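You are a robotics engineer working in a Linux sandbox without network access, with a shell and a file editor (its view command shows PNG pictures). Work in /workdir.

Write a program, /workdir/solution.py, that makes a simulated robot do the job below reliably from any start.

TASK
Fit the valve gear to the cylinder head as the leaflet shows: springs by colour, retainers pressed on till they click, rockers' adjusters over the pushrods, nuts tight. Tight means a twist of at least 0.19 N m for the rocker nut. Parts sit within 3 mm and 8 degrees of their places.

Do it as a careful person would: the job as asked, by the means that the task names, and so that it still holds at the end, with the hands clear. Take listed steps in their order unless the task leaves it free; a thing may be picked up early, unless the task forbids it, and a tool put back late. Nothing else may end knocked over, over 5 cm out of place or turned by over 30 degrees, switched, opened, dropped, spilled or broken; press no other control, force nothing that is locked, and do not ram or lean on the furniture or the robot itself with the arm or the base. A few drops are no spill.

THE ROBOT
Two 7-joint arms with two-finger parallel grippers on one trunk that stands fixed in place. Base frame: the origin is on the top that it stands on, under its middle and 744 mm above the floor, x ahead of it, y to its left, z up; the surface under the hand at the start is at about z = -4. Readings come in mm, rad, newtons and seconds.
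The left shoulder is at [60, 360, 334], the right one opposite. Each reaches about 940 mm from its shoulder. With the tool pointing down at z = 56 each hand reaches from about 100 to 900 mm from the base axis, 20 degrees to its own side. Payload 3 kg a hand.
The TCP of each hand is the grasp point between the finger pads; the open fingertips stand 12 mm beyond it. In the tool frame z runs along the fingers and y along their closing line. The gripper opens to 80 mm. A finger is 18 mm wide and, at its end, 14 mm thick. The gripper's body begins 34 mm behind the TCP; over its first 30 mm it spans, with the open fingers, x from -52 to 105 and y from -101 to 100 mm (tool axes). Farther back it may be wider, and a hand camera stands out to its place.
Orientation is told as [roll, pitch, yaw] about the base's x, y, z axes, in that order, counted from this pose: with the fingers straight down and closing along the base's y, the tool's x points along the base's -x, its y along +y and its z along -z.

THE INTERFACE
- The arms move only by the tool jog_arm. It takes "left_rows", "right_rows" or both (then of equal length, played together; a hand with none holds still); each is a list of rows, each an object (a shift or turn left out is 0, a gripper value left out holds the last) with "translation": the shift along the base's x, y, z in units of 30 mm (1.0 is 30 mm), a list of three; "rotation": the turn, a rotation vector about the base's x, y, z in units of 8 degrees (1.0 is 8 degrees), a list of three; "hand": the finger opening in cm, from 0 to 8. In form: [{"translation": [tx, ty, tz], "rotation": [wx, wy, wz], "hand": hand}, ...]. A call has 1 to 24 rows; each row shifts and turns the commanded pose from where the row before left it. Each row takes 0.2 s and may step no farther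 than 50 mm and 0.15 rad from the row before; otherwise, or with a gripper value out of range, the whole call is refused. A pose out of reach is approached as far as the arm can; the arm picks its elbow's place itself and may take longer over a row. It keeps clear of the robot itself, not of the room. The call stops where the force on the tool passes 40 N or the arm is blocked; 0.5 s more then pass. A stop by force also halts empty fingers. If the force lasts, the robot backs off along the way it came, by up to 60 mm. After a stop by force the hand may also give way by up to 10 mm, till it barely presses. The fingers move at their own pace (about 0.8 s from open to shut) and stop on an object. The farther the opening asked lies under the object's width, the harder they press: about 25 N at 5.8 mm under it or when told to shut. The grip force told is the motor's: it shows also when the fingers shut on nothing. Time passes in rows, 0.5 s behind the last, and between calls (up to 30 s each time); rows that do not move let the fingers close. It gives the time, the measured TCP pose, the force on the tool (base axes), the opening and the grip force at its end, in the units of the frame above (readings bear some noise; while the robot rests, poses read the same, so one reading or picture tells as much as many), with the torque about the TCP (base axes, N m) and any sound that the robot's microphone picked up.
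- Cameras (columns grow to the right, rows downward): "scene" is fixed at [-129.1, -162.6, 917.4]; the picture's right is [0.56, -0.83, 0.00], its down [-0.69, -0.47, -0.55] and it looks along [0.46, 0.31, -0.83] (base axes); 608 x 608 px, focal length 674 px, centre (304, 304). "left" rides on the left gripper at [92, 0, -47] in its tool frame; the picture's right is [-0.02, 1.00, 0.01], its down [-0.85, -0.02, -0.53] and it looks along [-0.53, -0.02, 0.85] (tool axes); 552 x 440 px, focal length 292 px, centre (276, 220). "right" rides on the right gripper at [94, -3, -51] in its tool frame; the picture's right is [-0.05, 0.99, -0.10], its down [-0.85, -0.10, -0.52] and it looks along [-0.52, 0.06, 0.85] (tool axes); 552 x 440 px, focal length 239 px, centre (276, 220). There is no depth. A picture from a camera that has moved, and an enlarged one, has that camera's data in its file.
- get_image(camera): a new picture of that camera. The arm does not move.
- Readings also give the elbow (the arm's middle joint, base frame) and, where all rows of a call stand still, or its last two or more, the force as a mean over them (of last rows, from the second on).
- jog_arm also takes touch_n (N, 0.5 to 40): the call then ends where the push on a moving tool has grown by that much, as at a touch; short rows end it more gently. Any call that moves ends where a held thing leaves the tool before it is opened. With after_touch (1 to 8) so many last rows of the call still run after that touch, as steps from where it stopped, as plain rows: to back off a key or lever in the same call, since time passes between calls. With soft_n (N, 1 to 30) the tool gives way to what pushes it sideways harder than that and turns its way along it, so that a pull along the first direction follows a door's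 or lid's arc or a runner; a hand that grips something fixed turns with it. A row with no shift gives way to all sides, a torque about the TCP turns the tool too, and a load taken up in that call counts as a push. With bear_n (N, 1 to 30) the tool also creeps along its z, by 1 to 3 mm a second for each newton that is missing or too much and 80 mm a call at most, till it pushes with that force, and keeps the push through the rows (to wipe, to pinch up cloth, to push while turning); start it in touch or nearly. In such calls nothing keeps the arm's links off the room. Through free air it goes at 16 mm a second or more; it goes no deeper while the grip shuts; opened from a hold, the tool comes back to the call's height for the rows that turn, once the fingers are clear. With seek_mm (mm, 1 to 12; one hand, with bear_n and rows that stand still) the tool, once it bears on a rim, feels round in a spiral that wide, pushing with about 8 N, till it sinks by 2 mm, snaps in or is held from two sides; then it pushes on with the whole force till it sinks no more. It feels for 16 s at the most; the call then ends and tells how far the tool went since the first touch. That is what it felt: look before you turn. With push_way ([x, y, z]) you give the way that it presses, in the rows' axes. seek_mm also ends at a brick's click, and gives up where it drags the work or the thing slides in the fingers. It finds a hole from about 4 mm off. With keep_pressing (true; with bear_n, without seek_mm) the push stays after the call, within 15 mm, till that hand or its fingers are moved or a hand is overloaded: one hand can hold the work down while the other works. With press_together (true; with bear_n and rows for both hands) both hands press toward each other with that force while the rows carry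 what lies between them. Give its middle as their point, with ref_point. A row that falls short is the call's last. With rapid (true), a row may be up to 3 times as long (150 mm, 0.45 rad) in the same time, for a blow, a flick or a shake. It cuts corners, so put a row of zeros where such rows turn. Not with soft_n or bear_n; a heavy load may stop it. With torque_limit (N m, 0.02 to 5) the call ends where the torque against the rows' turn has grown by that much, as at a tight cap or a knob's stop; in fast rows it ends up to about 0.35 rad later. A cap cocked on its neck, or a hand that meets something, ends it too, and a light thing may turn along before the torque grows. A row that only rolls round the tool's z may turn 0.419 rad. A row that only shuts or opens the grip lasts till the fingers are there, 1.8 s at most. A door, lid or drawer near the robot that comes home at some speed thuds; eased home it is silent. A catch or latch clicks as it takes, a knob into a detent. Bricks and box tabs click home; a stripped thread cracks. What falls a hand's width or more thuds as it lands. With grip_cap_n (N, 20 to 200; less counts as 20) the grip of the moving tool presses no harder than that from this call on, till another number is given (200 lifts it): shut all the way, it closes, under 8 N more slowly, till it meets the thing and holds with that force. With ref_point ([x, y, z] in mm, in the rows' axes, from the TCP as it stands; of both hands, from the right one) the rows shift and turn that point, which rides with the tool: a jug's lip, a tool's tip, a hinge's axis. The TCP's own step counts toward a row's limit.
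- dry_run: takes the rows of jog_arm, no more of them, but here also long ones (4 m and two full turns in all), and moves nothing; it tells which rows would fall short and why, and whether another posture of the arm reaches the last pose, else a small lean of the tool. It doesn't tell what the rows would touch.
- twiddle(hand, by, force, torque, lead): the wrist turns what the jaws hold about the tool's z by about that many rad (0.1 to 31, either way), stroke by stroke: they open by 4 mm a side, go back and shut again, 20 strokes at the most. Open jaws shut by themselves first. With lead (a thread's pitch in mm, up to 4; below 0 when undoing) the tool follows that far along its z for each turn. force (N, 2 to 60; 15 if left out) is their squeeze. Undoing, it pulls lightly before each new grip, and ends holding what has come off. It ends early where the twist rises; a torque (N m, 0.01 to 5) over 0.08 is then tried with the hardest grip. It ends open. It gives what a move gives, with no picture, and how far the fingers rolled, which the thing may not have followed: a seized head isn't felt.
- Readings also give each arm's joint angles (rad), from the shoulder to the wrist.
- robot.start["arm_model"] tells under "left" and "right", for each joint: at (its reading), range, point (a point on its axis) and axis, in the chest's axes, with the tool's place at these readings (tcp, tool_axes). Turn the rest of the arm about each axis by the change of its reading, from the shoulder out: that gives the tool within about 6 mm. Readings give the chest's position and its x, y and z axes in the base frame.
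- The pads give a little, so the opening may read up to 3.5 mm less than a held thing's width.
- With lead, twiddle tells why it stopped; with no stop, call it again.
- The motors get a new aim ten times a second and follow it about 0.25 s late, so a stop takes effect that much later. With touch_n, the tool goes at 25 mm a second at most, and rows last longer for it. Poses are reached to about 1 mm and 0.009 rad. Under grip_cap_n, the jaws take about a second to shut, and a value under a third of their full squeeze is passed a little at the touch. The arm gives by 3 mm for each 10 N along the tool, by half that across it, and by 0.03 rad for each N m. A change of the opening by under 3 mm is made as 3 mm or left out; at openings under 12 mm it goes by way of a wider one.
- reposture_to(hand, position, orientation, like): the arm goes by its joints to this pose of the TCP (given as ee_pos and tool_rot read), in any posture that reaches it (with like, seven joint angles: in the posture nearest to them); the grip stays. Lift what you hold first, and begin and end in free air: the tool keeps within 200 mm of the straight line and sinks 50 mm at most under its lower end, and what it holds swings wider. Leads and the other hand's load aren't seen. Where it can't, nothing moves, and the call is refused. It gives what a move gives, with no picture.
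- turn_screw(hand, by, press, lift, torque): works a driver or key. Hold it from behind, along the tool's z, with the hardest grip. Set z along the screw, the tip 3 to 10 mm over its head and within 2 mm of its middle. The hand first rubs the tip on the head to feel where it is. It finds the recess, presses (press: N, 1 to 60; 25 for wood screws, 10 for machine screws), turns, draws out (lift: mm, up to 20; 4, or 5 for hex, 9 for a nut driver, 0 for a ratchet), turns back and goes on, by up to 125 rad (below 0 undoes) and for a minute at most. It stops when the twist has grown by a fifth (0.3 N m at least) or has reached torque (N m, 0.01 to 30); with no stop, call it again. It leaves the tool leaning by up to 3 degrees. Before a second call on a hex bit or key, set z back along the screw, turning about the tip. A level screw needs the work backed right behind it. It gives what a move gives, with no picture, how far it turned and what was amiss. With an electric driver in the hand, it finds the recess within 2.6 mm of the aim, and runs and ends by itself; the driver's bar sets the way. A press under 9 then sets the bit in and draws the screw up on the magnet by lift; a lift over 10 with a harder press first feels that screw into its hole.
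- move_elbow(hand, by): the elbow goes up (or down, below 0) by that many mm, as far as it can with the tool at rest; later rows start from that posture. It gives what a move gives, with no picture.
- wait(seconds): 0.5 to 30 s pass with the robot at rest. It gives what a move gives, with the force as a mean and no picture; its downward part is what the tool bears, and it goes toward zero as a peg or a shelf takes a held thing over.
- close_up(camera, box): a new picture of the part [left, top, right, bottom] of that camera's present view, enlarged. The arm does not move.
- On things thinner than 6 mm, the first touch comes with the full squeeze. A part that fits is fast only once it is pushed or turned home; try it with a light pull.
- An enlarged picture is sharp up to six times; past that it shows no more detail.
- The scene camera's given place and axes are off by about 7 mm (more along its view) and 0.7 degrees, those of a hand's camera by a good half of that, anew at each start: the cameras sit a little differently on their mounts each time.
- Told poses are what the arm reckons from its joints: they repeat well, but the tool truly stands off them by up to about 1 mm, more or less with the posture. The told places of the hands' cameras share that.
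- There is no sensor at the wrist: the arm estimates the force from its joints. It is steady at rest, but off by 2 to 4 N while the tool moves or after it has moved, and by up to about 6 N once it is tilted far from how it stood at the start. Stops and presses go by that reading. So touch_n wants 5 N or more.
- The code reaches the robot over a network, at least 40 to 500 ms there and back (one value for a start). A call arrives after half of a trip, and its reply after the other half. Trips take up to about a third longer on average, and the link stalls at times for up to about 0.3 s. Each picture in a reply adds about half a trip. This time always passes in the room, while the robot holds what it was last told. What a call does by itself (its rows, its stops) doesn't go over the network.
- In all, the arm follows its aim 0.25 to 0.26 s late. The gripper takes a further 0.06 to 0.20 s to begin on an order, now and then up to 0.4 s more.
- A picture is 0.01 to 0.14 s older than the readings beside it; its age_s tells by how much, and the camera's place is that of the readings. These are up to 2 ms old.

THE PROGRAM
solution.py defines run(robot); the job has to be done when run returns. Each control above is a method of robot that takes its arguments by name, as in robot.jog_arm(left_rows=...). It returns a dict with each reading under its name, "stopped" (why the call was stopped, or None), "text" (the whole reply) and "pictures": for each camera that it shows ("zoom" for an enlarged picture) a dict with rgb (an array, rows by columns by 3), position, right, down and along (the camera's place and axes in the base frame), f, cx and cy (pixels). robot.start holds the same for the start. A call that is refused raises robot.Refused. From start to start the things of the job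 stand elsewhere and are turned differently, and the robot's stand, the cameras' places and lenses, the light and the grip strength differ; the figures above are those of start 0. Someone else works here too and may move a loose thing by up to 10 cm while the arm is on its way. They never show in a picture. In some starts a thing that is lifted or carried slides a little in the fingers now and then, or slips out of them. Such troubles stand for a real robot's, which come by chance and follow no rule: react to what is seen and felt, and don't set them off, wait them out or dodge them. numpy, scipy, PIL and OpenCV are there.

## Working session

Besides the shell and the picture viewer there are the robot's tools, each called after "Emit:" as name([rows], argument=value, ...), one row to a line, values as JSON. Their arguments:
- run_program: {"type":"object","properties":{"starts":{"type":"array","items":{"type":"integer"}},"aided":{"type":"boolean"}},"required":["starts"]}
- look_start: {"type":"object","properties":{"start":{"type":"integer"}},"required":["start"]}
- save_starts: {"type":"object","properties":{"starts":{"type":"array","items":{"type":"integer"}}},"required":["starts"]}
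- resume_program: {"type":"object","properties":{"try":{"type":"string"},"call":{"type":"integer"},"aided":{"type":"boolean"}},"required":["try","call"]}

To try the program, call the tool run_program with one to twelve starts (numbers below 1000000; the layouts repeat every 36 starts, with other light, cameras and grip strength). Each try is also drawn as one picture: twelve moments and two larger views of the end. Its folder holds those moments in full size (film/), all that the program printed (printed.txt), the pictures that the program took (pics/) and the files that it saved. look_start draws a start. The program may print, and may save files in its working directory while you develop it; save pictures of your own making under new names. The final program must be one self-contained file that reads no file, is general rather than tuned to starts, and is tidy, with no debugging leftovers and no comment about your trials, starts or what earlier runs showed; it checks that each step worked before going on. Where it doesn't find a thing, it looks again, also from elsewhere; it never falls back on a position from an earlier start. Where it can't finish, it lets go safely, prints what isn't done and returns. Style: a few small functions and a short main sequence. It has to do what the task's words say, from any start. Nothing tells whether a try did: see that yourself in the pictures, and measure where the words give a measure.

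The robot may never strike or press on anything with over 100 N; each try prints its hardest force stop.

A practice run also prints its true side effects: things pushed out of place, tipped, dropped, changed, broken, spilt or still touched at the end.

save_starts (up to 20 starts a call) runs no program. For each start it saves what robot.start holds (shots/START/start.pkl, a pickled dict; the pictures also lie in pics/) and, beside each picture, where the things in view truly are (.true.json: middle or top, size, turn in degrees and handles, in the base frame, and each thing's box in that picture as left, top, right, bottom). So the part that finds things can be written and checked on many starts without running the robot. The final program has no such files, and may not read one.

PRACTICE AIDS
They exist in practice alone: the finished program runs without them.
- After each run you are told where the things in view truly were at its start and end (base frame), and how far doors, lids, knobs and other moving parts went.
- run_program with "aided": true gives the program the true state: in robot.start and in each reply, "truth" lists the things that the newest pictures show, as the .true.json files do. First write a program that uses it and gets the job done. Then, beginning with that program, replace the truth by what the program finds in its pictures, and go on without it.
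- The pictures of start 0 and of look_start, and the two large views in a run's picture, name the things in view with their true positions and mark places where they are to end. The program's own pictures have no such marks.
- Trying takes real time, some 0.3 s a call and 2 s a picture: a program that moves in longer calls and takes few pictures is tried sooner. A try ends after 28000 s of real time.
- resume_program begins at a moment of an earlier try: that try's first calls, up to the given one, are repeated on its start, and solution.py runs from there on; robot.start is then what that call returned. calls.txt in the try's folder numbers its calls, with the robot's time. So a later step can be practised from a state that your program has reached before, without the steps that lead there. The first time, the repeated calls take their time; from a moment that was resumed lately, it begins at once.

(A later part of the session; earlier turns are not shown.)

```bash
cd /workdir && cat src/d_find.py src/e_arm.py
```

```text
# ---------------------------------------------------------------- finding loose parts

class Part:
    def __init__(self, kind, pose, merit=0.0, views=()):
        self.kind, self.pose, self.merit, self.views = kind, pose, merit, list(views)

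    @property
    def place(self):
        return self.pose[:3, 3]

    @property
    def lean(self):
        """How far the part is from standing the way it is fitted."""
        up = self.pose[2, 2] if self.kind in ("rocker", "nut") else abs(self.pose[2, 2])
        return np.arccos(np.clip(up, -1, 1))


def likeness(rgb, kind):
    """From 0 to 1: how well colours suit a kind of thing."""
    r, g, b = np.moveaxis(np.log((rgb + 10) / 150), -1, 0)
    mean, spread = np.float32(TINTS[kind])
    misfit = (((np.stack([r - g, g - b, (r + g + b) / 3], -1) - mean) / spread) ** 2).sum(-1)
    return 1 / (1 + (misfit / 4) ** 2)


def peaks(score, count, floor=0.0):
    rows, cols = np.nonzero((score >= cv2.dilate(score, np.ones((9, 9)))) & (score > floor))
    return np.c_[cols, rows][np.argsort(-score[rows, cols])[:count]]


def spots(image, size):
    return cv2.GaussianBlur(image, (0, 0), size) - cv2.GaussianBlur(image, (0, 0), 2 * size)


def silhouette(view, shape, pose, margin=0):
    """A mask of the shape as the view has it, and the pixel of the mask's corner."""
    corners = [view.pixels(apply(pose, solid)) for solid in shape.solids]
    low, high = (np.clip(f(np.vstack(corners), axis=0), -200, 800).astype(int) for f in (np.min, np.max))
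    mask = np.zeros((high - low + 2 * margin + 2)[::-1], np.uint8)
    for pixels in corners:
        cv2.fillConvexPoly(mask, cv2.convexHull(np.int32((pixels - low + margin) * 8)), 1, shift=3)
    return mask, low - margin


def attitudes(kind):
    """The ways in which a loose part can lie."""
    lying = turned(x=np.pi / 2)
    if kind == "rocker":
        return [turned(z=a) @ turned(y=roll) for a in np.arange(16) * np.pi / 16 for roll in (0, np.pi / 2)]
    return [np.eye(4)] + [turned(z=a) @ lying for a in np.arange(16) * np.pi / (8 if kind == "nut" else 16)]


def covering_poses(view, like, shape, poses):
    """Each pose shifted to where the shape best covers a patch of colour, and the contrast there."""
    padded = cv2.copyMakeBorder(like, 300, 500, 300, 400, cv2.BORDER_CONSTANT, value=0.3)
    for pose in poses:
        slack = int(10 * view.focal / distance(view.pose, pose))
        mask, corner = silhouette(view, shape, pose, 5)
        rim = cv2.dilate(mask, np.ones((9, 9))) - mask
        (left, top), (rows, cols) = corner + 300 - slack, np.add(mask.shape, 2 * slack)
        score = cv2.matchTemplate(padded[top:top + rows, left:left + cols],
                                  np.float32(mask / max(mask.sum(), 1) - rim / max(rim.sum(), 1)), cv2.TM_CCORR)
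        _, best, _, at = cv2.minMaxLoc(score)
        place = view.on_level([view.pixels(pose[:3, 3]) + at - slack], pose[2, 3])[0]
        yield best, frame(place - pose[:3, 3]) @ pose


def part_guesses(view, kind, shape, ground):
    """Rough poses of parts of one kind, each with its contrast."""
    like = likeness(view.rgb, kind)
    size = view.focal / (view.pose[2, 3] - ground)
    patches = spots(like * view.clear(), 5 * size)
    resting = [(attitude, ground - apply(attitude, shape.corners)[:, 2].min()) for attitude in attitudes(kind)]
    for seed in peaks(patches, 25, 0.08):
        if in_work_area(view.on_level([seed], ground + 20)[0]):
            poses = [frame(view.on_level([seed], z)[0]) @ attitude for attitude, z in resting]
            first, *others = covering_poses(view, like, shape, poses)
            yield from (found for found in (first, max(others, key=lambda f: f[0])) if found[0] > 0.33)
            if kind == "pushrod":
                half = shape.corners[:, 2].max()
                yield 3 * patches[seed[1], seed[0]], frame(view.on_level([seed], ground + 7 + 2 * half)[0] - half * UP)


def in_work_area(place):
    return 30 < place[0] < 700 and abs(place[1]) < 740


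def colour_share(kind, points, views):
    """How much of what the views show at these points has the kind's colour."""
    shares = [likeness(view.colours(view.pixels(points)), kind)[view.shows(points)] for view in views]
    return np.concatenate(shares + [[0.0]]).mean()


def contrast(kind, shape, pose, view):
    """How much more the part's silhouette has its colour than the rim round it."""
    mask, corner = silhouette(view, shape, pose, 6)
    rim = cv2.dilate(mask, np.ones((11, 11))) - cv2.dilate(mask, np.ones((3, 3)))
    shares = []
    for area in (mask, rim):
        pixels = np.argwhere(area)[::3, ::-1] + corner
        pixels = pixels[(pixels >= 0).all(1) & (pixels < view.rgb.shape[1::-1]).all(1)]
        pixels = pixels[view.unhanded[pixels[:, 1], pixels[:, 0]] > 0]
        shares.append(likeness(view.rgb[pixels[:, 1], pixels[:, 0]], kind).sum() / (len(pixels) + 1))
    return shares[0] - shares[1]


def fit_part(kind, shapes, pose, views, sway=0.12):
    """The part near a pose, with a merit from its edges and its colour."""
    shape, sway = (shapes["rod top"], 0) if kind == "pushrod" and pose[2, 2] > 0.95 else (shapes[kind], sway)
    views = sorted(views, key=lambda view: distance(view.pose, pose))
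    views = list(itertools.islice((view for view in views if view.shows(apply(pose, shape.points[::9])).mean() > 0.3), 4))
    if not views:
        return Part(kind, pose)
    reaches = np.geomspace(max(4, 5 * views[0].focal / distance(views[0].pose, pose)), 1.7, 6)
    pose, support = fit(shape, pose, views, [3, 3, 3, sway, sway, 0.1 * (kind == "rocker")], reaches)
    merit = support * np.clip(0.4 + 1.3 * np.mean([contrast(kind, shape, pose, view) for view in views]), 0, 1)
    if kind == "rocker":
        locknut = shape.solids[4] * (0.7, 1, 1)
        merit += 0.3 * np.subtract(*[colour_share("nut", apply(pose, locknut * (1, end, 1)), views) for end in (1, -1)])
    return Part(kind, pose, merit, views)


def lookalikes(kind):
    """Rounds of turns after which a part looks much the same."""
    if kind == "rocker":
        rolls = [turned(z=end) @ turned(y=roll) for end in (0, np.pi) for roll in np.arange(8) * np.pi / 4]
        return [rolls, [turned(x=pitch) for pitch in (-0.25, 0, 0.25)], rolls[:8]]
    leans = [turned(0.7 * np.cos(a), 0.7 * np.sin(a)) for a in np.arange(6) * np.pi / 3]
    return [[]] if kind == "pushrod" else [leans, [turned(x=np.pi)]]


def settle(part, shapes, views):
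    """The best of the poses that the part might be mistaken for."""
    def best(poses):
        return max([part] + [fit_part(part.kind, shapes, pose, views) for pose in poses], key=lambda rival: rival.merit)

    if part.kind not in ("rocker", "pushrod"):
        part = best(frame(part.place + z * UP) for z in (-10, -4, 2))
    for turns in lookalikes(part.kind):
        part = best(part.pose @ turn for turn in turns)
        part = best(shifted(z=z) @ part.pose for z in (-5, 5))
    if part.kind != "rocker" and part.lean < 0.17:
        part = fit_part(part.kind, shapes, frame(part.place), views, sway=0)
    return part


def head_guesses(view):
    """Poses of the head from rows of four evenly spaced bores or labels."""
    level = 52
    r, g, b = np.log(view.rgb + 25).transpose(2, 0, 1)
    size = 4 * view.focal / (view.pose[2, 3] - level)
    for score, y in ((-spots(r + g + b, size), SPAN), (spots(r + b - 2 * g, size) + abs(spots(r - b, size)), LABEL_Y)):
        points = view.on_level(peaks(score, 40), level)
            scale = norm(b - a) / np.ptp(STATIONS)
            if 0.85 < scale < 1.15 and all(norm(points - a - t * (b - a), axis=1).min() < 4 for t in (1 / 3, 2 / 3)):
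                yield frame((a + b) / 2, np.arctan2(*(b - a)[1::-1]) * UP, scale) @ shifted(y=-y)


def calibrate(shape, poses, views, spread, reaches):
    """Fits a camera's mount along with a shape's place, yaw and size. Gives support, mount and the first pose."""
    def placed(pose, x):
        return pose @ frame(x[6:9], x[9] * UP, 1 + x[10])

    def sighting(pose, view):
        return shape, view, lambda x: view.pose @ inv(view.pose @ frame(x[:3], x[3:6])) @ placed(pose, x)

    best, support = adjust([sighting(pose, view) for pose, view in zip(poses, views)], spread, reaches)
    return support, frame(best[:3], best[3:6]), placed(poses[0], best)


def large_patches(view, kind):
    patch = cv2.morphologyEx(np.uint8(likeness(view.rgb, kind) > 0.4) * view.clear(), cv2.MORPH_CLOSE, np.ones((7, 7)))
    mask = np.zeros_like(patch)
    for line in cv2.findContours(patch, cv2.RETR_EXTERNAL, cv2.CHAIN_APPROX_SIMPLE)[0]:
        if cv2.contourArea(line) > 1500:
            cv2.fillPoly(mask, [cv2.convexHull(line) if kind == "paper" else line], 1)
    return mask


def bulk(views, kind, table, height):
    """Points on the outside of what the views' large patches of one colour may be, sloping away from the robot."""
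    axes = np.arange(150, 720, 10), np.arange(-780, 780, 10), table + np.arange(10, height, 10)
    grid = np.stack(np.meshgrid(*axes, indexing="ij"), -1)
    votes = np.zeros((2, *grid.shape[:3]))
    for view in views:
        pixels = np.float32(view.pixels(grid)).reshape(len(grid), -1, 2)
        mask, clear = large_patches(view, kind), cv2.erode(view.clear(), np.ones((21, 21)), borderValue=0)
        votes += [cv2.remap(m * clear, pixels, None, cv2.INTER_NEAREST).reshape(grid.shape[:3]) for m in (mask, 1 - mask)]
    full = np.logical_and.accumulate(votes[1] <= 0.3 * votes[0], axis=2)
    foot = cv2.morphologyEx(np.uint8(full[..., 0] & (votes[0, ..., 0] > 0)), cv2.MORPH_OPEN, np.ones((3, 3)))
    full &= grid[..., 2] - table < 19 * (np.cumsum(foot, 0) * foot)[..., None]
    return grid[full & ~ndimage.binary_erosion(full)]


# ---------------------------------------------------------------- the arms

class Trouble(Exception):
    """A step did not work."""


class Arm:
    KEEP_OUT = 315
    PARKED = [-0.99, -0.35, 0.0, 2.5, 0.0, 1.0, -0.79]

    def __init__(self, robot, side):
        self.robot, self.side, self.reply = robot, side, robot.start
        self.sign = 1 if side == "left" else -1
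        self.shoulder = np.array([60.0, 360.0 * self.sign])
        self.aim = self.pose
        self.mount, self.gain, self.held = np.eye(4), np.float32(1), None
        self.clicked, self.failures = False, []

    @property
    def pose(self):
        return hand_pose(self.reply, self.side)

    @property
    def gap(self):
        return self.reply[self.side + "_finger_gap"]

    @property
    def joints(self):
        return np.array(self.reply[self.side + "_joint angles"])

    def radius(self, pose):
        return norm(pose[:2, 3] - self.shoulder)

    def easy_yaw(self, place):
        """The yaw that leaves the wrist in the middle of its range."""
        x, y = place[:2] - self.shoulder
        return np.arctan2(y, x) - self.sign * np.pi / 4

    def wrist(self, pose):
        return (yaw_of(pose) - self.easy_yaw(pose[:3, 3]) + np.pi) % (2 * np.pi) - np.pi

    def strain(self, pose):
        """A cost that grows toward the ends of the reach and near poses that have failed."""
        radius = self.radius(pose @ shifted(z=180))
        spare = np.array([radius - 210 - 0.45 * min(pose[2, 3], 150), 780 - radius, 360 + self.sign * pose[1, 3],
                          60 * (2.75 - abs(self.wrist(pose)))])
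        failed = sum(1 + 3 * (norm(turn_between(pose, other)) < 0.45) for other in self.failures if distance(pose, other) < 25)
        return (30 / spare).sum() + failed if spare.min() > 0 else np.inf

    def pushed_out(self, pose, radius=KEEP_OUT):
        return frame([*(pose[:2, 3] - self.shoulder) * max(radius / self.radius(pose) - 1, 0), 0]) @ pose

    def way(self, start, goal):
        """Poses from start to goal that go round the arm's own foot and keep the wrist in range."""
        ends = np.array([[*p[:3, 3], self.wrist(p), *turn_between(turned(z=yaw_of(p)), p)] for p in (start, goal)])
        radius = min(self.KEEP_OUT, self.radius(start), self.radius(goal))
        poses = []
        for state in np.linspace(*ends, 7)[1:]:
            place = self.pushed_out(frame(state[:3]), radius)[:3, 3]
            poses.append(frame(place, state[4:]) @ turned(z=state[3] + self.easy_yaw(place)))
        return poses

    def rows(self, poses):
        return {self.side + "_rows": [
            {"translation": ((b[:3, 3] - a[:3, 3]) / 30).tolist(), "rotation": (np.degrees(turn_between(a, b)) / 8).tolist()}
            for a, b in zip([self.aim] + poses, poses)]}

    def can_follow(self, poses):
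        return "short" not in self.robot.dry_run(**self.rows(self.way(self.aim, poses[0]) + poses[1:]))["text"]

    def jog(self, poses, **how):
        self.note(self.robot.jog_arm(**self.rows(poses), **how), poses[-1])

    def note(self, reply, aim):
        """Keeps the reckoned aim of the motors near to what the arm reads."""
        self.reply = reply
        arrived = not reply["stopped"] and distance(aim, self.pose) < 3
        self.aim = blend(aim, self.pose, 0.4) if arrived else self.pose
        self.clicked |= any(sound in reply.get("heard", "") for sound in ("snap", "click"))
        if self.gap < 4:
            self.held = None

    def follow(self, poses, step=36.0, **how):
        """Moves through the poses. Tells whether it got to the end or was stopped."""
        poses = paced([self.aim] + poses, step)
        for first in range(0, len(poses), 24):
            chunk = poses[first:first + 24]
            self.jog(chunk, **how)
            if self.reply["stopped"]:
                return False
            if distance(chunk[-1], self.pose) > (5 if "short" in self.reply["text"] else 13):
                raise Trouble(f"the {self.side} arm fell short")
        return True

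    def go(self, *poses, step=36.0, **how):
        if not self.follow(list(poses), step, **how):
            raise Trouble(self.reply["stopped"])

    def travel(self, goal, *beyond):
        self.go(*self.way(self.aim, goal), *beyond)

    def feel(self, goal, step=5.0, force=9):
        """A slow straight move that ends at a touch. Tells whether it got to the goal."""
        return self.follow([goal], step, touch_n=force)

    def bear(self, force, poses, lift, **how):
        """Presses along the tool through the poses, then eases off. Gives the twist that it ended with."""
        self.jog(poses, bear_n=force, **how)
        twist = self.reply[self.side + "_torque"][2]
        self.jog([shifted(z=lift) @ self.aim])
        self.aim = self.pose
        return twist - self.reply[self.side + "_torque"][2]

    def roll(self, angle):
        self.jog([self.aim @ turned(z=a) for a in np.linspace(0, angle, int(abs(angle) / 0.38) + 2)[1:]])

    def twiddle(self, by, lead):
        """Turns a nut between the fingers. Tells whether it has run home."""
        reply = self.robot.twiddle(hand=self.side, by=float(by), lead=float(lead), torque=0.12)
        self.note(reply, hand_pose(reply, self.side))
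        return "twist" in (reply["stopped"] or "")

    def open(self, gap):
        self.held = None
        self.note(self.robot.jog_arm(**{self.side + "_rows": [{"hand": float(np.clip(gap, 0, 80)) / 10}]}), self.aim)

    def park(self):
        """Gets out of the other arm's way, and undoes the drift of the elbow."""
        place, turn = [290, 710 * self.sign, 300], [0, 0, 0.2 * self.sign]
        if distance(frame(place), self.pose) > 20:
            self.travel(frame(place, turn))
        if abs(self.joints - self.PARKED).max() > 0.3:
            with contextlib.suppress(self.robot.Refused):
                self.note(self.robot.reposture_to(hand=self.side, position=place, orientation=turn, like=self.PARKED),
                          frame(place, turn))

    def picture(self):
        return View(self.robot.get_image(camera=self.side)["pictures"][self.side], self.pose, self.gap)
```

```bash
cd /workdir && cat src/f_bench.py
```

```text
# ---------------------------------------------------------------- the bench

LIKELY, SURE = 0.4, 0.62
# The nearest that the wall behind the bench can be, from the head.
WALL = [(x, 440 - 0.23 * abs(x), z) for x in range(-690, 700, 30) for z in range(0, 500, 30)]


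class Seat:
    """A part's place on the head."""

    def __init__(self, kind, step, station):
        y, z, self.entry, self.slack = STEPS[step]
        self.kind, self.step, self.station, self.place = kind, step, station, np.array([STATIONS[station], y, z])
        self.yaw = None

    def __str__(self):
        return f"{self.kind} {self.station + 1}"


class Bench:
    """What is known of the head, the loose parts and the things that stand round them."""

    def __init__(self, robot):
        self.arms = [Arm(robot, "left"), Arm(robot, "right")]
        self.active, self.scale, self.head = None, 1.0, np.eye(4)
        self.body, self.shapes = Shape(head_solids(), 4), {}
        self.fitted, self.loose, self.mistaken, self.colours = [], [], [], []
        self.counted, self.shifts = 0, itertools.cycle((0, 50, -40))
        self.leaflet = self.cloths = self.rack = self.mat = np.zeros((0, 3))

    @property
    def board(self):
        return self.head[2, 3] - DECK * self.scale

    @property
    def lane(self):
        """The height at which a hand and its load pass over everything."""
        return self.head[2, 3] + 122 * self.scale + 28

    @property
    def lacks_part(self):
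        return len(self.loose + self.fitted) < self.counted

    def use(self, arm):
        for other in self.arms:
            if other is not arm:
                other.park()
        self.active = arm

    def corrected(self, arm, view):
        return view.but(pose=view.pose @ arm.mount, rgb=view.rgb * arm.gain, screens=view.screens + [(self.body, self.head)])

    def look(self, arm):
        return self.corrected(arm, arm.picture())

    def sweep(self, arm, shift):
        """Pictures from straight above the arm's half of the bench. The wrist keeps off a wall that may run askew."""
        self.use(arm)
        arm.open(0)
        views = []
        for n, y in enumerate(np.add((530, 380, 230, 80), shift)):
            for x in (335, min(455, 500 - 0.27 * y))[::(-1) ** n]:
                arm.travel(frame((x, arm.sign * y, 260 + shift / 2), (0, 0.55, 0)))
                views.append(arm.picture())
        return views

    def circle(self, arm, place):
        """Pictures of one place from all round."""
        self.use(arm)
        arm.open(80)
        above = arm.pushed_out(frame((*place[:2], 195)), 330)
        views = []
        for wrist in (2.25, 0.75, -0.75, -2.25):
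            arm.travel(above @ turned(z=arm.easy_yaw(place) + arm.sign * wrist))
            views.append(arm.picture())
        return views

    def find_head(self, views):
        """The head's likeliest pose, with its size, and the view that shows it."""
        bare = Shape(head_solids(), 4)
        found = [(*fit(bare, guess, [view], [5, 5, 0, 0, 0, 0.05], [6, 4, 3, 2]), view)
                 for view in views for guess in head_guesses(view)]
        pose, support, view = max(found, key=lambda f: f[1], default=(None, 0, None))
        log('find_head', support)  # dev
        if support < 0.5:
            raise Trouble("the cylinder head was not found")
        return pose, view

    def calibrate(self, arm, views, guess, eye):
        """Finds how the arm's camera sits and what it takes for grey. Gives the head's pose, with its size."""
        close = self.circle(arm, guess[:3, 3])
        pads = Shape([box(-9, 9, a * s, b * s, -9.8, 5.5) for s in (-1, 1) for a, b in ((40, 49), (49, 54))], 1)
        tries = []
        for start in (shifted(z=z) for z in (-7, 0, 7)):
            moved = [view.but(pose=view.pose @ start, screens=[]) for view in close]
            rough = start @ calibrate(pads, [view.hand for view in close], moved, [3, 3, 4] + [0] * 8, np.geomspace(20, 3, 8))[1]
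            moved = [view.but(pose=view.pose @ rough) for view in views + close]
            for grow in (0.96, 1, 1.04):
                poses = [eye @ frame(scale=grow) @ inv(eye) @ guess] * len(moved)
                support, mount, pose = calibrate(self.body, poses, moved, [2, 2, 3] + [0.007] * 3 + [5, 5, 8, 0.02, 0.03],
                                                 [16, 16, 12, 12, 8, 6, 4, 3, 2, 2, 2])
                tries.append((support, rough @ mount, pose))
        support, arm.mount, pose = max(tries, key=lambda t: t[0])
        log('calibrate', arm.side, np.array([t[0] for t in tries]), arm.mount[:3, 3], pose[:3, 3], norm(pose[:3, 0]))  # dev
        if support < 0.48:
            raise Trouble("the cylinder head could not be measured")
        deck = apply(pose, [(x, y, 0.5) for x in range(-104, 105, 13) for y in range(-40, 53, 13)])
        moved = [view.but(pose=view.pose @ arm.mount, screens=view.screens + [(self.body, pose)]) for view in views + close]
        greys = [view.colours(view.pixels(deck))[view.shows(deck)] for view in moved]
        arm.gain = np.float32(138 / np.mean([np.median(grey, 0) for grey in greys if len(grey) > 20], 0))
        return pose

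    def measure(self):
        """Finds the head, calibrates both cameras on it and takes stock of the bench."""
        shift = next(self.shifts)
        views = {arm: self.sweep(arm, shift) for arm in self.arms}
        guess, view = self.find_head(sum(views.values(), []))
        poses = [self.calibrate(arm, views[arm], guess, view.pose) for arm in self.arms[::-1]]
        self.scale = np.mean([norm(pose[:3, 0]) for pose in poses])
        self.head = frame(poses[-1][:3, 3], yaw_of(poses[-1]) * UP)
        self.shapes = part_shapes(self.scale)
        self.record([])
        self.take_stock([self.corrected(arm, view) for arm in self.arms for view in views[arm]])

    def survey(self):
        """Looks over the whole bench again, from other places than the last time."""
        arms, shift = sorted(self.arms, key=lambda arm: arm is not self.active), next(self.shifts)
        views = [(arm, view) for arm in arms for view in self.sweep(arm, shift)]
        near = sorted((self.corrected(*pair) for pair in views), key=lambda view: distance(view.pose, self.head))[:4]
        if not self.track_head(*near):
            guess = self.find_head(near)[0]
            self.head = frame((*guess[:2, 3], self.head[2, 3]), yaw_of(guess) * UP)
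            self.track_head(*near)
        self.take_stock([self.corrected(*pair) for pair in views])

    def take_stock(self, views):
        table = self.board - BOARD
        self.leaflet = bulk(views, "paper", table, 290)
        self.cloths = np.vstack([bulk(views, kind, table, 115) for kind in ("red cloth", "blue cloth")])
        self.loose = []
        for kind in ("red spring", "blue spring", "nut", "rocker", "retainer", "pushrod"):
            self.find_parts(kind, views)
        self.counted = len(self.loose + self.fitted)
        racked = [part for part in self.loose if part.kind == "pushrod" and part.place[2] > self.board + 36 * self.scale]
        self.rack = np.vstack([self.rack] + [drum(*rod.place[:2], 26, self.board, self.board + 21 * self.scale) for rod in racked])
        grid = np.array(list(itertools.product(range(120, 560, 6), range(-560, 560, 6), [self.board])))
        green = sum((likeness(view.colours(view.pixels(grid)), "mat") > 0.4) & view.shows(grid) for view in views)
        self.mat = grid[green > 1]
        if not self.fitted:
            self.colours = [max(("red spring", "blue spring"), key=lambda kind: colour_share(kind, label, views))
                            for label in (self.on_head(box(x - 8.5, x + 8.5, -54, -49, 0.5, 0.6)) for x in STATIONS)]
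        log('stock', self.colours, *[f'\n   {p.kind} {p.place} lean {p.lean:.2f} merit {p.merit:.2f}' for p in self.loose])  # dev

    def find_parts(self, kind, views):
        """Adds the parts of one kind to the loose ones."""
        shape, found, tried = self.shapes[kind], [], []
        missing = (2 if "spring" in kind else 4) - sum(known.kind == kind for known in self.fitted + self.loose)
        guesses = [guess for view in views * (missing > 0) for guess in part_guesses(view, kind, shape, self.board - 3)]
        for _, pose in sorted(guesses, key=lambda guess: -guess[0]):
            if sum(part.merit > SURE for part in found) >= missing or len(tried) > 120:
                break
            if self.is_vacant(pose, self.loose + found) and sum(distance(pose, other) < 12 for other in tried) < 3:
                tried.append(pose)
                part = max((fit_part(kind, self.shapes, shifted(z=z) @ pose, views) for z in (-8, 3)), key=lambda p: p.merit)
                part = settle(part, self.shapes, part.views) if part.merit > 0.28 else part
                if part.merit > LIKELY and self.is_vacant(part.pose, self.loose + found) and self.is_resting(part):
                    found.append(part)
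        log('found', kind, len(guesses), len(tried), np.array(sorted([p.merit for p in found])[::-1]))  # dev
        self.loose += sorted(found, key=lambda part: -part.merit)[:missing]

    def is_vacant(self, pose, parts):
        place = pose[:3, 3]
        taken = [norm(self.points(part) - place, axis=1).min() < 11 for part in parts + self.mistaken]
        in_head = (abs(apply(inv(self.head), place)[:2] / self.scale - (0, 3)) < (126, 65)).all()
        return in_work_area(place) and not (any(taken) or in_head or (norm(self.leaflet[:, :2] - place[:2], axis=1) < 8).any())

    def is_resting(self, part):
        return -BOARD - 10 < apply(part.pose, self.shapes[part.kind].corners)[:, 2].min() - self.board < 10

    def points(self, part):
        return apply(part.pose, np.vstack([self.shapes[part.kind].points[::4], self.shapes[part.kind].corners]))

    def obstacles(self, target=None):
        """Points on all that a hand must keep clear of, when it goes for the target."""
        clouds = [self.leaflet, self.rack, apply(self.head, self.body.points), apply(self.head, WALL)]
        clouds += [self.points(part) for part in self.loose if part is not target]
        if target and self.points(target)[:, 2].min() < self.board - 5:
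            clouds.append(self.mat - 1.5 * UP)
        points = np.vstack(clouds)
        return points[np.unique((points / 3).round(), axis=0, return_index=True)[1]]

    def on_head(self, points):
        return apply(self.head, self.scale * np.asarray(points))

    def seated(self, seat):
        return Part(seat.kind, self.head @ frame(self.scale * seat.place))

    def is_home(self, seat, pose):
        miss = pose[:3, 3] - self.seated(seat).place
        return norm(miss[:2]) < 2.8 and miss[2] < seat.slack * self.scale

    def record(self, fitted):
        self.fitted = fitted
        solids = head_solids() + [solid + seat.place for seat in fitted for solid in SOLIDS[seat.kind]]
        self.body = Shape([self.scale * solid for solid in solids], 3)

    def track_head(self, *views):
        """Updates the head's pose. Tells whether it is still about there."""
        views = [view.but(screens=[screen for screen in view.screens if screen[0] is not self.body]) for view in views]
        pose, support = fit(self.body, self.head, views, [2, 2, 1, 0, 0, 0.01], [8, 6, 4, 3, 2, 2])
        log('head', pose[:3, 3], round(yaw_of(pose), 4), round(support, 2))  # dev
        if support > 0.42:
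            self.head = pose
        return support > 0.42
```

```bash
cd /workdir && cat src/g_plan.py
```

```text
# ---------------------------------------------------------------- planning

PITCHES = (-0.3, -0.15, 0, 0.3, 0.55, 0.7, 0.85, 0.95)
REGRIP = 10


class Grip:
    """A hand's pose at a part, and the part in the hand's frame as the shut fingers will hold it."""

    def __init__(self, part, hand, attitude, width, cost):
        self.part, self.hand, self.width, self.cost = part, hand, width, cost + 1.5 * np.arccos(min(hand[2, 2], 1))
        self.held = Part(part.kind, inv(hand) @ frame(part.place) @ attitude)


def ranked(options, surcharge):
    """The feasible ones of the (cost, ...) options, the cheapest first. The surcharge is reckoned only on need."""
    heap = [(cost, n, False, option) for n, (cost, *option) in enumerate(options)]
    heapq.heapify(heap)
    while heap and heap[0][0] < np.inf:
        cost, n, complete, option = heapq.heappop(heap)
        if complete:
            log('ranked', round(cost, 1))  # dev
            yield option
        else:
            heapq.heappush(heap, (cost + surcharge(*option), n, True, option))


def level_hand(closing):
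    """The most upright hand that closes along this line."""
    pose, x = np.eye(4), unit(np.cross(closing, UP))
    pose[:3, :3] = np.c_[x, closing, np.cross(x, closing)]
    return pose


def squared(part, closing):
    """The part's attitude once pads that close along this line have turned it to face them."""
    pose = frame(-part.place) @ part.pose
    if part.kind != "rocker":
        pose = pose @ turned(z=np.arctan2(-closing @ pose[:3, 0], closing @ pose[:3, 1]))
    face = max((sign * axis for axis in pose[:3, :3].T for sign in (1, -1)), key=closing.dot)
    return frame(turn=np.cross(face, closing) / np.sinc(np.arccos(min(face @ closing, 1)) / np.pi)) @ pose


def off_floor(hand, floor):
    return shifted(z=max(floor + 1.7 - apply(hand, box(-9, 9, -28, 28, -12, 0))[:, 2].min(), 0)) @ hand


def side_grips(bench, part):
    """Grips across the part's axis."""
    axis, own = part.pose[:3, 1 if part.kind == "rocker" else 2], bench.points(part)
    if abs(axis[2]) > 0.98:
        lines = [turned(z=a)[:3, 1] for a in np.arange(24) * np.pi / 12]
    else:
        lines = [sign * unit(np.cross(axis, UP)) for sign in (1, -1)]
    for closing in lines:
        level, attitude = level_hand(closing), squared(part, closing)
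        x, _, z = attitude[:3, 2] @ level[:3, :3]
        for pitch in {*PITCHES, np.clip(np.arctan(x / (z + 1e-9)), PITCHES[0], PITCHES[-1]).round(2)}:
            hand = level @ turned(y=pitch)
            if part.kind not in ("rocker", "nut") and attitude[:3, 2] @ hand[:3, 2] < 0:
                attitude = attitude @ turned(y=np.pi)
            pad = attitude[:3, 2] @ hand[:3, :3] * (1, 0, 1) * (HOLD[part.kind] * bench.scale + 6)
            hand = off_floor(frame(part.place) @ hand @ frame(pad + 6 * UP), own[:, 2].min())
            x, y, z = apply(inv(hand), own).T
            yield Grip(part, hand, attitude, 2 * abs(y[(abs(x) < 13.5) & (z > -12)]).max(initial=0), 0)


def shoulder_grips(bench, part):
    """Grips along a rocker, on the strips of its boss that the arms leave free."""
    own = apply(part.pose, bench.shapes["rocker"].points)
    face = apply(part.pose, bench.scale * np.mgrid[-9.75:10:0.5, 0:1, -8.5:9].reshape(3, -1).T)
    for sign, pitch, aside in itertools.product((1, -1), PITCHES, np.arange(-17.5, 18, 0.7)):
        hand = frame(part.place) @ level_hand(sign * part.pose[:3, 1]) @ turned(y=pitch) @ shifted(x=aside)
        x, y, z = apply(inv(hand), own).T
        depth = z[(abs(x) < 9.2) & (abs(y) > 13 * bench.scale)].max(initial=-6)
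        hand = off_floor(hand @ shifted(z=10.8 + depth), own[:, 2].min())
        x, _, z = apply(inv(hand), face).T
        overlap = np.mean((abs(x) < 9) & (z > -11.3))
        if overlap > 0.06:
            yield Grip(part, hand, frame(-part.place) @ part.pose, 24 * bench.scale, 0.8 / overlap)


def grips(bench, part):
    return [*side_grips(bench, part), *(shoulder_grips(bench, part) if part.kind == "rocker" else ())]


def is_ready(held):
    """Whether a part lies in the hand the way it can be fitted."""
    return held.lean < 0.2 and (held.kind != "rocker" or abs(held.pose[1, 0]) > 0.9)


def resting_pitch(held):
    """The pitch of the hand that brings the held part nearest to upright."""
    return np.clip(np.arctan2(-held.pose[0, 2], held.pose[2, 2]), -0.65, 1.28 if held.kind == "pushrod" else PITCHES[-1])


def release(bench, held, pitch):
    """The cost of letting a part go at this pitch, and the hand's pose from the spot. A quarter turn left costs two grips."""
    part = Part(held.kind, turned(y=pitch) @ held.pose)
    hand = shifted(-part.place[0], 0, -apply(part.pose, bench.shapes[held.kind].corners)[:, 2].min()) @ turned(y=pitch)
    fall, on_end = distance(hand, off_floor(hand, -1)), abs(part.pose[2, 1]) * (held.kind == "rocker")
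    turns = np.ceil((part.lean - RIGHTING[held.kind]) / (np.pi / 2))
    return 5 * part.lean + 2 * REGRIP * turns + 30 * on_end + 0.5 * fall ** 2, off_floor(hand, -1)


def route(bench, arm, goal, rise=30):
    """The poses by which a hand comes to a goal: in the lane, high above the goal and just above it."""
    hover = arm.pushed_out(shifted(z=bench.lane - goal[2, 3]) @ goal, 290)
    lane = arm.pushed_out(frame((min(hover[0, 3], 380), hover[1, 3], bench.lane), yaw_of(goal) * UP))
    return [lane, hover, shifted(z=min(rise, bench.lane - goal[2, 3])) @ goal]


def gripper_boxes(gap):
    """The low and high corners of boxes round the gripper's half at +y: finger, body, plug, camera and wrist."""
    g = gap / 2
    return np.array([[(-9, g, -12), (9, g + 14, 35)], [(-10, g + 4, 6), (10, g + 20, 35)],
                     [(-11, g + 4, 15), (11, g + 26, 35)], [(-21, -101, 34), (21, 101, 110)],
                     [(21, -17, 43), (52, 17, 110)], [(-112, -22, 30), (-21, 22, 110)], [(-60, -60, 110), (60, 60, 290)]])


def hand_distances(hand, gap, points):
    local = apply(inv(hand), points)
    local[:, 1] = abs(local[:, 1])
    local = local[(abs(local - (-30, 0, 130)) < (115, 130, 175)).all(1)]
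    return np.min([norm(local - np.clip(local, low, high), axis=1) for low, high in gripper_boxes(gap)], axis=0)


def clearance(bench, arm, hand, gap, points):
    """How far the hand and the arm's wrist joint stay from the points, and all but the fingers from the board."""
    inward = unit(np.r_[arm.shoulder - hand[:2, 3], 0])
    joint = apply(hand @ turned(z=-yaw_of(hand)), 207 * UP + 88 * inward)
    lowest = apply(hand, np.vstack([box(*corners.T.ravel()) for corners in gripper_boxes(gap)[3:]]))[:, 2].min()
    return min(hand_distances(hand, gap, points).min(initial=30), norm(points - joint, axis=1).min() - 62,
               lowest - bench.board, joint[2] - 65 - bench.board)


def crowding(bench, arm, goal, gap, points):
    """A cost that grows as the hand, on its way to the goal, comes near other things."""
    room = clearance(bench, arm, goal, gap, points)
    if room > 1:
        lane, hover, near = route(bench, arm, goal)
        passed = [blend(near, hover, share) for share in (0.2, 0.45, 0.7, 1)] + [blend(hover, lane, 0.5), lane]
        room = min(room, *(clearance(bench, arm, pose, gap, points) for pose in passed))
    if room <= 1:
        return np.inf
    return 15 / room + np.sqrt((hand_distances(goal, gap, bench.cloths) < 3).sum())


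def first_in_reach(bench, choices):
    """The first of the (arm, goal, ...) choices that its arm can follow."""
    for arm, goal, *rest in itertools.islice(choices, 8):
        bench.use(arm)
        if arm.can_follow(route(bench, arm, goal) + [goal]):
            return arm, goal, *rest
        arm.failures.append(goal)
    raise Trouble("no free way was found")


def free_stroke(bench, arm, hand):
    """How far the hand can turn clockwise from this pose."""
    def is_free(angle):
        return hand_distances(hand @ turned(z=-angle), 36, bench.leaflet).min(initial=30) > 8

    return max(itertools.takewhile(is_free, np.arange(0, arm.wrist(hand) + 2.4, 0.2)), default=0)


def fitting_hands(bench, arm, seat, held):
    """The (cost, arm, pose) options for a hand that has the held part in its seat."""
    for angle in [0] if seat.step == "rocker" else np.arange(24) * np.pi / 12:
        hand = bench.seated(seat).pose @ turned(z=angle) @ inv(held.pose)
        if seat.step == "nut":
            cost = 12 / (free_stroke(bench, arm, hand) + 0.01)
        else:
            cost = 1 + hand[:3, 0] @ bench.head[:3, :3] @ seat.place / 100 + hand[:3, 0] @ bench.head[:3, 1] * seat.place[1] / 60
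        yield max(cost, 0) + arm.strain(hand), arm, hand


def fitting_cost(bench, arm, seat, held=None):
    """How hard it is for the arm to reach the seat, with a rocker held thus or else with the best of grips."""
    seated = bench.seated(seat).pose
    if held and held.kind == "rocker":
        return arm.strain(seated @ inv(held.pose))
    above = seated @ shifted(z=HOLD[seat.kind] * bench.scale + 12)
    return min(arm.strain(above @ turned(z=angle)) for angle in (np.pi / 2, -np.pi / 2))


def pick_options(bench, seat, parts):
    handover = min(fitting_cost(bench, arm, seat) for arm in bench.arms)
    for part in parts:
        for grip, arm in itertools.product(grips(bench, part), bench.arms):
            cost = grip.cost + arm.strain(grip.hand) + (arm is not bench.active) + 10 * max(SURE - part.merit, 0)
            if cost < np.inf:
                direct = fitting_cost(bench, arm, seat, grip.held) if is_ready(grip.held) else np.inf
                pitches = resting_pitch(grip.held), np.arcsin(-grip.hand[2, 0])
                indirect = handover + REGRIP + min(release(bench, grip.held, pitch)[0] for pitch in pitches)
                cost += min(direct + 25 * grip.held.lean, indirect)
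                yield from ((cost + 9 / margin, arm, grip.hand, grip.width + margin, grip) for margin in (6, 12))


def plan_pick(bench, seat):
    """The arm, its pose, the opening and the grip with which to take a part for this seat."""
    points = {part: bench.obstacles(part) for part in bench.loose if part.kind == seat.kind}
    return first_in_reach(bench, ranked(pick_options(bench, seat, points),
                                        lambda arm, hand, gap, grip: crowding(bench, arm, hand, gap, points[grip.part])))


def plan_drop(bench, options):
    """The best pose among the (cost, arm, pose) options for a hand that brings a part."""
    points = bench.obstacles()
    return first_in_reach(bench, ranked(options, lambda arm, hand: crowding(bench, arm, hand, arm.gap + 8, points)))[1]


def free_spots(bench, arm, seat):
    """Roomy places on the mat, with their costs, that suit this arm and the one that is to fit the part."""
    fitter = min(bench.arms, key=lambda other: fitting_cost(bench, other, seat) + 2 * (other is not arm))
    spots = bench.mat[cKDTree(bench.mat).query_ball_point(bench.mat, 25, return_length=True) > 53]
    spots = spots[np.unique((spots / 25).round(), axis=0, return_index=True)[1]]
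    room = cKDTree(np.vstack([bench.obstacles(), bench.cloths])[:, :2]).query(spots[:, :2])[0]
    room -= norm(bench.shapes[seat.kind].corners[:, :2], axis=1).max()
    costs = [120 / max(free, 0.01) + sum(a.strain(frame(spot, a.easy_yaw(spot) * UP)) for a in (arm, fitter))
             for free, spot in zip(room, spots)]
    return [(costs[n], spots[n]) for n in np.argsort(costs)[:25] if room[n] > 5]


def resting_hands(bench, arm, seat):
    """The (cost, arm, pose) options for a hand that stands the held part on the mat."""
    spots = free_spots(bench, arm, seat)
    for pitch in {*PITCHES, resting_pitch(arm.held)}:
        risk, hand = release(bench, arm.held, pitch)
        for (cost, spot), angle in itertools.product(spots, np.arange(12) * np.pi / 6):
            goal = frame(spot, angle * UP) @ hand
            yield cost + risk + arm.strain(goal), arm, goal
```

```bash
cd /workdir && cat src/h_work.py
```

```text
# ---------------------------------------------------------------- the work

def withdraw(bench, arm, rise=50):
    """Takes the hand back up to the lane."""
    lane, hover, near = route(bench, arm, arm.aim, rise)
    if distance(arm.aim, lane) > 3 or norm(turn_between(arm.aim, lane)) > 0.05:
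        arm.jog(paced([arm.aim, near], 10))
        arm.go(hover, lane)


def sighted(bench, part, *views):
    return fit_part(part.kind, bench.shapes, part.pose, views, sway=0.12 * (part.kind == "rocker" or part.lean > 0.1))


def recheck(bench, part, view):
    """Makes sure from above that the part still lies as planned."""
    seen = sighted(bench, part, view)
    log('recheck', part.kind, part.place, seen.place, round(seen.lean, 2), round(seen.merit, 2))  # dev
    if seen.merit < 0.3 or norm((seen.place - part.place)[:2]) > 6:
        bench.loose.remove(part)
        bench.find_parts(part.kind, [view])
        if bench.is_vacant(part.pose, bench.loose):
            bench.mistaken.append(part)
        raise Trouble("the part was not where it had been seen")
    if part.kind == "rocker" or part.lean > 0.1:
        views = [view] + part.views
        seen = settle(sighted(bench, part, *views), bench.shapes, views)
        log('settled', seen.place, round(seen.lean, 2), round(seen.merit, 2))  # dev
        part.pose, part.views = seen.pose, seen.views


def adapted(bench, grip):
    """The grip, shifted to where its part has been seen last."""
    def change(other):
        return distance(grip.held.pose, other.held.pose) + 30 * norm(turn_between(grip.hand, other.hand))

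    best = min(grips(bench, grip.part), key=lambda other: change(other) + 0.2 * other.cost)
    if change(best) > 9 or abs(best.held.lean - grip.held.lean) > 0.4:
        raise Trouble("the part lies otherwise than planned")
    return best


def search(bench, kind):
    """Looks for a part that has gone astray: first under the hand, then all over the bench."""
    if bench.lacks_part:
        bench.find_parts(kind, [bench.look(bench.active)])
    if bench.lacks_part:
        bench.survey()
    if not any(part.kind == kind for part in bench.loose):
        bench.mistaken = []
        bench.survey()


def pick(bench, seat):
    """Takes a part for the seat."""
    arm, goal, gap, grip = plan_pick(bench, seat)
    part = grip.part
    log('PICK', seat, arm.side, part.place, 'lean', round(part.lean, 2), 'hand z', goal[:3, 2], 'gap', round(gap), 'held', grip.held.place, round(grip.held.lean, 2))  # dev
    arm.failures.append(goal)
    arm.open(gap)
    arm.travel(*route(bench, arm, goal)[:2])
    above = bench.look(arm)
    recheck(bench, part, above)
    arm.go(shifted(z=32) @ adapted(bench, grip).hand, step=20, touch_n=12)
    near = bench.look(arm)
    seen = sighted(bench, part, above, near)
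    log('near', seen.place, round(seen.lean, 2), round(seen.merit, 2), round(sighted(bench, seen, near).merit, 2), 'q', arm.joints)  # dev
    if sighted(bench, seen, near).merit < 0.22:
        raise Trouble("the part was lost from sight")
    part.pose = seen.pose
    grip = adapted(bench, grip)
    arm.go(shifted(z=24) @ grip.hand, step=8)
    arm.feel(grip.hand, 4, 7)
    if distance(arm.pose, grip.hand) > 3.5:
        raise Trouble("the fingers met something")
    arm.open(0)
    bench.loose.remove(part)
    if abs(arm.gap - gap + 11) > 13 or arm.gap < 6:
        arm.open(gap)
        raise Trouble("the grip missed")
    arm.failures.pop()
    arm.held = Part(part.kind, frame(apply(inv(arm.pose), grip.hand[:3, 3]) * (1, 0, 1)) @ grip.held.pose)
    withdraw(bench, arm, 32)
    sight_held(bench, arm)


def sight_held(bench, arm):
    """Updates how the part lies in the fingers. Gives the view, with the part among its screens."""
    if not arm.held:
        raise Trouble("the part slipped out of the fingers")
    view, shape, axes = bench.look(arm), bench.shapes[arm.held.kind], abs(arm.held.pose[:3, :3].T)
    spread = np.r_[axes @ (1.5, 0.2, 3), axes @ (0.005, 0.08, 0.005)]
    fits = [fit(shape, view.hand @ shifted(z=-slip) @ arm.held.pose, [view], spread, [10, 7, 5, 4, 3, 2]) for slip in (0, 4)]
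    pose, support = max(fits, key=lambda f: f[1])
    if support > 0.2:
        arm.held.pose = inv(view.hand) @ pose
    log('held', (inv(view.hand) @ pose)[:3, 3], (inv(view.hand) @ pose)[:3, 2], np.array([f[1] for f in fits]))  # dev
    return view.but(screens=view.screens + [(shape, pose)])


def set_down(bench, arm, seat):
    """Stands the held part on a free spot of the mat and looks at how it has come to rest."""
    goal = plan_drop(bench, resting_hands(bench, arm, seat))
    lane, hover, near = route(bench, arm, goal, 15)
    part = Part(seat.kind, goal @ arm.held.pose)
    log('SET DOWN', seat, part.place, round(part.lean, 2))  # dev
    arm.travel(lane, hover)
    spot = drum(*part.place[:2], 14, bench.board, bench.board)
    view = bench.look(arm)
    view = view.but(screens=view.screens + [(bench.shapes[seat.kind], view.hand @ inv(goal) @ part.pose)])
    log('spot', colour_share("mat", spot, [view]), view.shows(spot).mean())  # dev
    if view.shows(spot).mean() > 0.4 and colour_share("mat", spot, [view]) < 0.3:
        bench.mat = bench.mat[norm(bench.mat - spot.mean(0), axis=1) > 25]
        raise Trouble("the spot on the mat was not free")
    arm.failures.append(goal)
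    arm.go(near, step=20, touch_n=12)
    arm.feel(shifted(z=-4) @ goal, 2, 5)
    arm.failures.pop()
    arm.open(arm.gap + 10)
    arm.go(arm.aim @ shifted(z=14), shifted(z=25) @ arm.aim @ shifted(z=22), step=5)
    views = [bench.look(arm)]
    arm.go(hover)
    views.append(bench.look(arm))
    upright = frame(part.place) @ squared(part, UP)
    upright = shifted(z=bench.board - apply(upright, bench.shapes[seat.kind].corners)[:, 2].min()) @ upright
    part = settle(fit_part(seat.kind, bench.shapes, upright, views), bench.shapes, views)
    log('rests', part.place, round(part.lean, 2), round(part.merit, 2))  # dev
    if part.merit > 0.35:
        bench.loose.append(part)
    else:
        bench.find_parts(seat.kind, views[1:])
    arm.go(lane)


def aligned(bench, arm, seat):
    """The hand's pose that has the part in its seat, by one picture of both the part and the head."""
    if not bench.track_head(sight_held(bench, arm)):
        bench.counted = np.inf
        raise Trouble("the head was not where it had been seen")
    yaw = 0 if seat.step == "rocker" else yaw_of(inv(bench.head) @ arm.pose @ arm.held.pose)
    return bench.seated(seat).pose @ turned(z=yaw) @ inv(arm.held.pose)


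def lower(arm, height):
    """Goes straight down till a touch, or a little past the height, and slowly at the end."""
    goal = shifted(z=height - arm.aim[2, 3]) @ arm.aim
    if arm.aim[2, 3] < height + 4 or arm.feel(shifted(z=3) @ goal, 2.6, 6):
        arm.feel(shifted(z=-1.5) @ goal, 1.2, 6)


def insert(bench, arm, seat):
    """Lowers the held part onto its seat; a nut goes as far as its thread."""
    goal = plan_drop(bench, fitting_hands(bench, arm, seat, arm.held))
    entry, slack = seat.entry * bench.scale, seat.slack * bench.scale
    log('INSERT', seat, arm.side, goal[:3, 3])  # dev
    arm.travel(*route(bench, arm, goal)[:2])
    goal, seat.yaw, arm.clicked = aligned(bench, arm, seat), yaw_of(goal), False
    arm.go(shifted(z=entry + 9) @ goal, step=20, touch_n=12)
    for _ in range(3):
        goal = aligned(bench, arm, seat)
        arm.go(shifted(z=entry + 4) @ goal, step=4)
        lower(arm, goal[2, 3])
        log('short', arm.pose[:3, 3] - goal[:3, 3])  # dev
        if arm.held and arm.pose[2, 3] - goal[2, 3] > slack:
            arm.bear(9, [arm.aim] * 4, 2, seek_mm=3)
            lower(arm, goal[2, 3])
            log('sought', arm.pose[:3, 3] - goal[:3, 3])  # dev
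        if not arm.held:
            return
        sight_held(bench, arm)
        log('miss', apply(arm.pose, arm.held.place) - bench.seated(seat).place, 'q', arm.joints)  # dev
        if bench.is_home(seat, arm.pose @ arm.held.pose):
            return
        arm.go(shifted(z=entry + 9) @ goal, step=6)
    arm.failures.append(goal)
    raise Trouble("the part would not go on")


def over_seat(bench, seat, height):
    """The upright hand with its fingertips this high above the seated part's middle."""
    return frame(bench.seated(seat).place + (height + 12) * UP, seat.yaw * UP)


def is_on_seat(bench, arm, seat):
    """Looks whether the part is on its seat, and if in doubt from another side too."""
    seated, shape = bench.seated(seat), bench.shapes["rod top" if seat.step == "pushrod" else seat.kind]
    above = over_seat(bench, seat, (82 - seat.place[2]) * bench.scale + 14)
    for hand in (above, above @ frame(25 * UP, np.copysign(2, -arm.wrist(above)) * UP)):
        arm.travel(hand)
        view = bench.look(arm)
        pose, support = max((fit(shape, shifted(z=z) @ seated.pose, [view], [1, 1, 1, 0.03, 0.03, 0.02], [6, 4, 3, 2, 2])
                             for z in np.arange(0, seat.slack, 3)), key=lambda f: f[1])
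        log('confirm', seat, pose[:3, 3] - seated.place, pose[:3, 2], round(support, 2), 'empty', round(fit(shape, seated.pose @ shifted(52 * bench.scale), [view], [1, 1, 1, 0.03, 0.03, 0.02], [6, 4, 3, 2, 2])[1], 2))  # dev
        if support > 0.38 and bench.is_home(seat, pose):
            return True
    return False


def touch_top(bench, arm, seat):
    """Sets the fingertips on the part, either side of its hole. Gives its height above its seat."""
    top = bench.shapes[seat.kind].corners[:, 2].max()
    if abs(arm.gap - 13) > 2:
        arm.go(shifted(z=over_seat(bench, seat, top + 10)[2, 3] - arm.aim[2, 3]) @ arm.aim, step=12)
        arm.open(13)
    arm.travel(over_seat(bench, seat, top + 9))
    if arm.feel(over_seat(bench, seat, top - 6), 2.5, 6):
        raise Trouble("the part could not be felt on its seat")
    log('top', arm.pose[:3, 3] - over_seat(bench, seat, top)[:3, 3])  # dev
    return arm.pose[2, 3] - over_seat(bench, seat, top)[2, 3]


def click_home(bench, arm, seat):
    touch_top(bench, arm, seat)
    for force in (22, 30, 30):
        arm.bear(force, [arm.aim] * 6, 0.4 * force)
        if arm.clicked:
            return
    arm.feel(shifted(z=-20) @ arm.aim, 1, 34)
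    if not arm.clicked:
        raise Trouble("the retainer did not click")


def run_down(bench, arm, seat):
    """Spins the nut down its thread, stroke by stroke, till it stops."""
    start = over_seat(bench, seat, 1.5)
    stroke = max(free_stroke(bench, arm, start), 0.6)
    if not arm.held or arm.held.lean > 0.06 or abs(arm.held.place[0]) > 2:
        arm.open(25 * bench.scale + 12)
    for _ in range(int(48 / stroke)):
        if not arm.held:
            arm.roll(arm.wrist(start) - arm.wrist(arm.aim))
            arm.go(start, step=5, touch_n=12)
        arm.held = None
        if arm.twiddle(stroke, 1.2 * bench.scale):
            return


def tighten(bench, arm, seat):
    """The pads slip on the nut's side before it is tight, so the fingertips finish it, pressed on its top."""
    run_down(bench, arm, seat)
    twists = []
    while len(twists) < 3 or np.mean(twists[-3:]) < 0.22:
        if len(twists) > 7 or touch_top(bench, arm, seat) > 2:
            raise Trouble("the nut did not come tight")
        force = min((24.5 if len(twists) < 4 else 28) / bench.scale, 30)
        arm.jog([arm.aim] * 4, bear_n=force)
        twists.append(arm.bear(force, [arm.aim @ turned(z=-0.05 * n) for n in range(1, 8)], 22))
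    log('twists', np.array(twists))  # dev


def bring(bench, seat):
    """Takes a part one step nearer to its seat. Tells whether it is there."""
    withdraw(bench, bench.active)
    if bench.active.held:
        set_down(bench, bench.active, seat)
    elif seat.yaw is not None and is_on_seat(bench, bench.active, seat):
        return True
    seat.yaw = None
    withdraw(bench, bench.active)
    search(bench, seat.kind)
    pick(bench, seat)
    arm = bench.active
    handover = REGRIP + min(fitting_cost(bench, other, seat) for other in bench.arms)
    if not is_ready(arm.held) or fitting_cost(bench, arm, seat, arm.held) >= handover:
        return False
    insert(bench, arm, seat)
    if seat.step == "nut" and arm.held:
        run_down(bench, arm, seat)
    elif arm.held:
        arm.open(arm.gap + 8)
    arm.go(shifted(z=22) @ arm.aim, step=8)
    return is_on_seat(bench, arm, seat)


def secure(bench, seat):
    if seat.step == "retainer":
        click_home(bench, bench.active, seat)
    if seat.step == "nut":
        tighten(bench, bench.active, seat)
    bench.record(bench.fitted + [seat])
    return True


def persist(action, tries, bench, seat):
    for _ in range(tries):
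        try:
            if action(bench, seat):
                return
        except (Trouble, bench.active.robot.Refused) as trouble:
            print(f"{seat}: {trouble}")
    raise Trouble(f"{seat} could not be fitted")


def fill(bench, seat):
    for arm in bench.arms:
        arm.failures = arm.failures[-8:]
    persist(bring, 16, bench, seat)
    persist(secure, 4, bench, seat)


def prepare(bench):
    for arm in bench.arms:
        raised = shifted(z=max(330 - arm.aim[2, 3], 0)) @ arm.aim
        arm.go(raised, shifted(x=min(450 - raised[0, 3], 0)) @ raised)
    for _ in range(3):
        try:
            return bench.measure()
        except Trouble as trouble:
            print(trouble)
    raise Trouble("the bench could not be made out")


def stand_clear(bench):
    arm = bench.active
    if bench.shapes:
        withdraw(bench, arm)
    if arm.held:
        set_down(bench, arm, Seat(arm.held.kind, arm.held.kind.split()[-1], 0))
    arm.park()


def run(robot):
    bench = Bench(robot)
    try:
        prepare(bench)
        for step, station in itertools.product(STEPS, range(4)):
            fill(bench, Seat(bench.colours[station] if step == "spring" else step, step, station))
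    except (Trouble, robot.Refused) as trouble:
        left = list(itertools.product(STEPS, range(1, 5)))[len(bench.fitted):]
        print(f"Stopped, as {trouble}. Not done:", ", ".join(f"{step} {n}" for step, n in left))
    try:
        stand_clear(bench)
    except (Trouble, robot.Refused) as trouble:
        print(f"The hand could not be parked: {trouble}")
```

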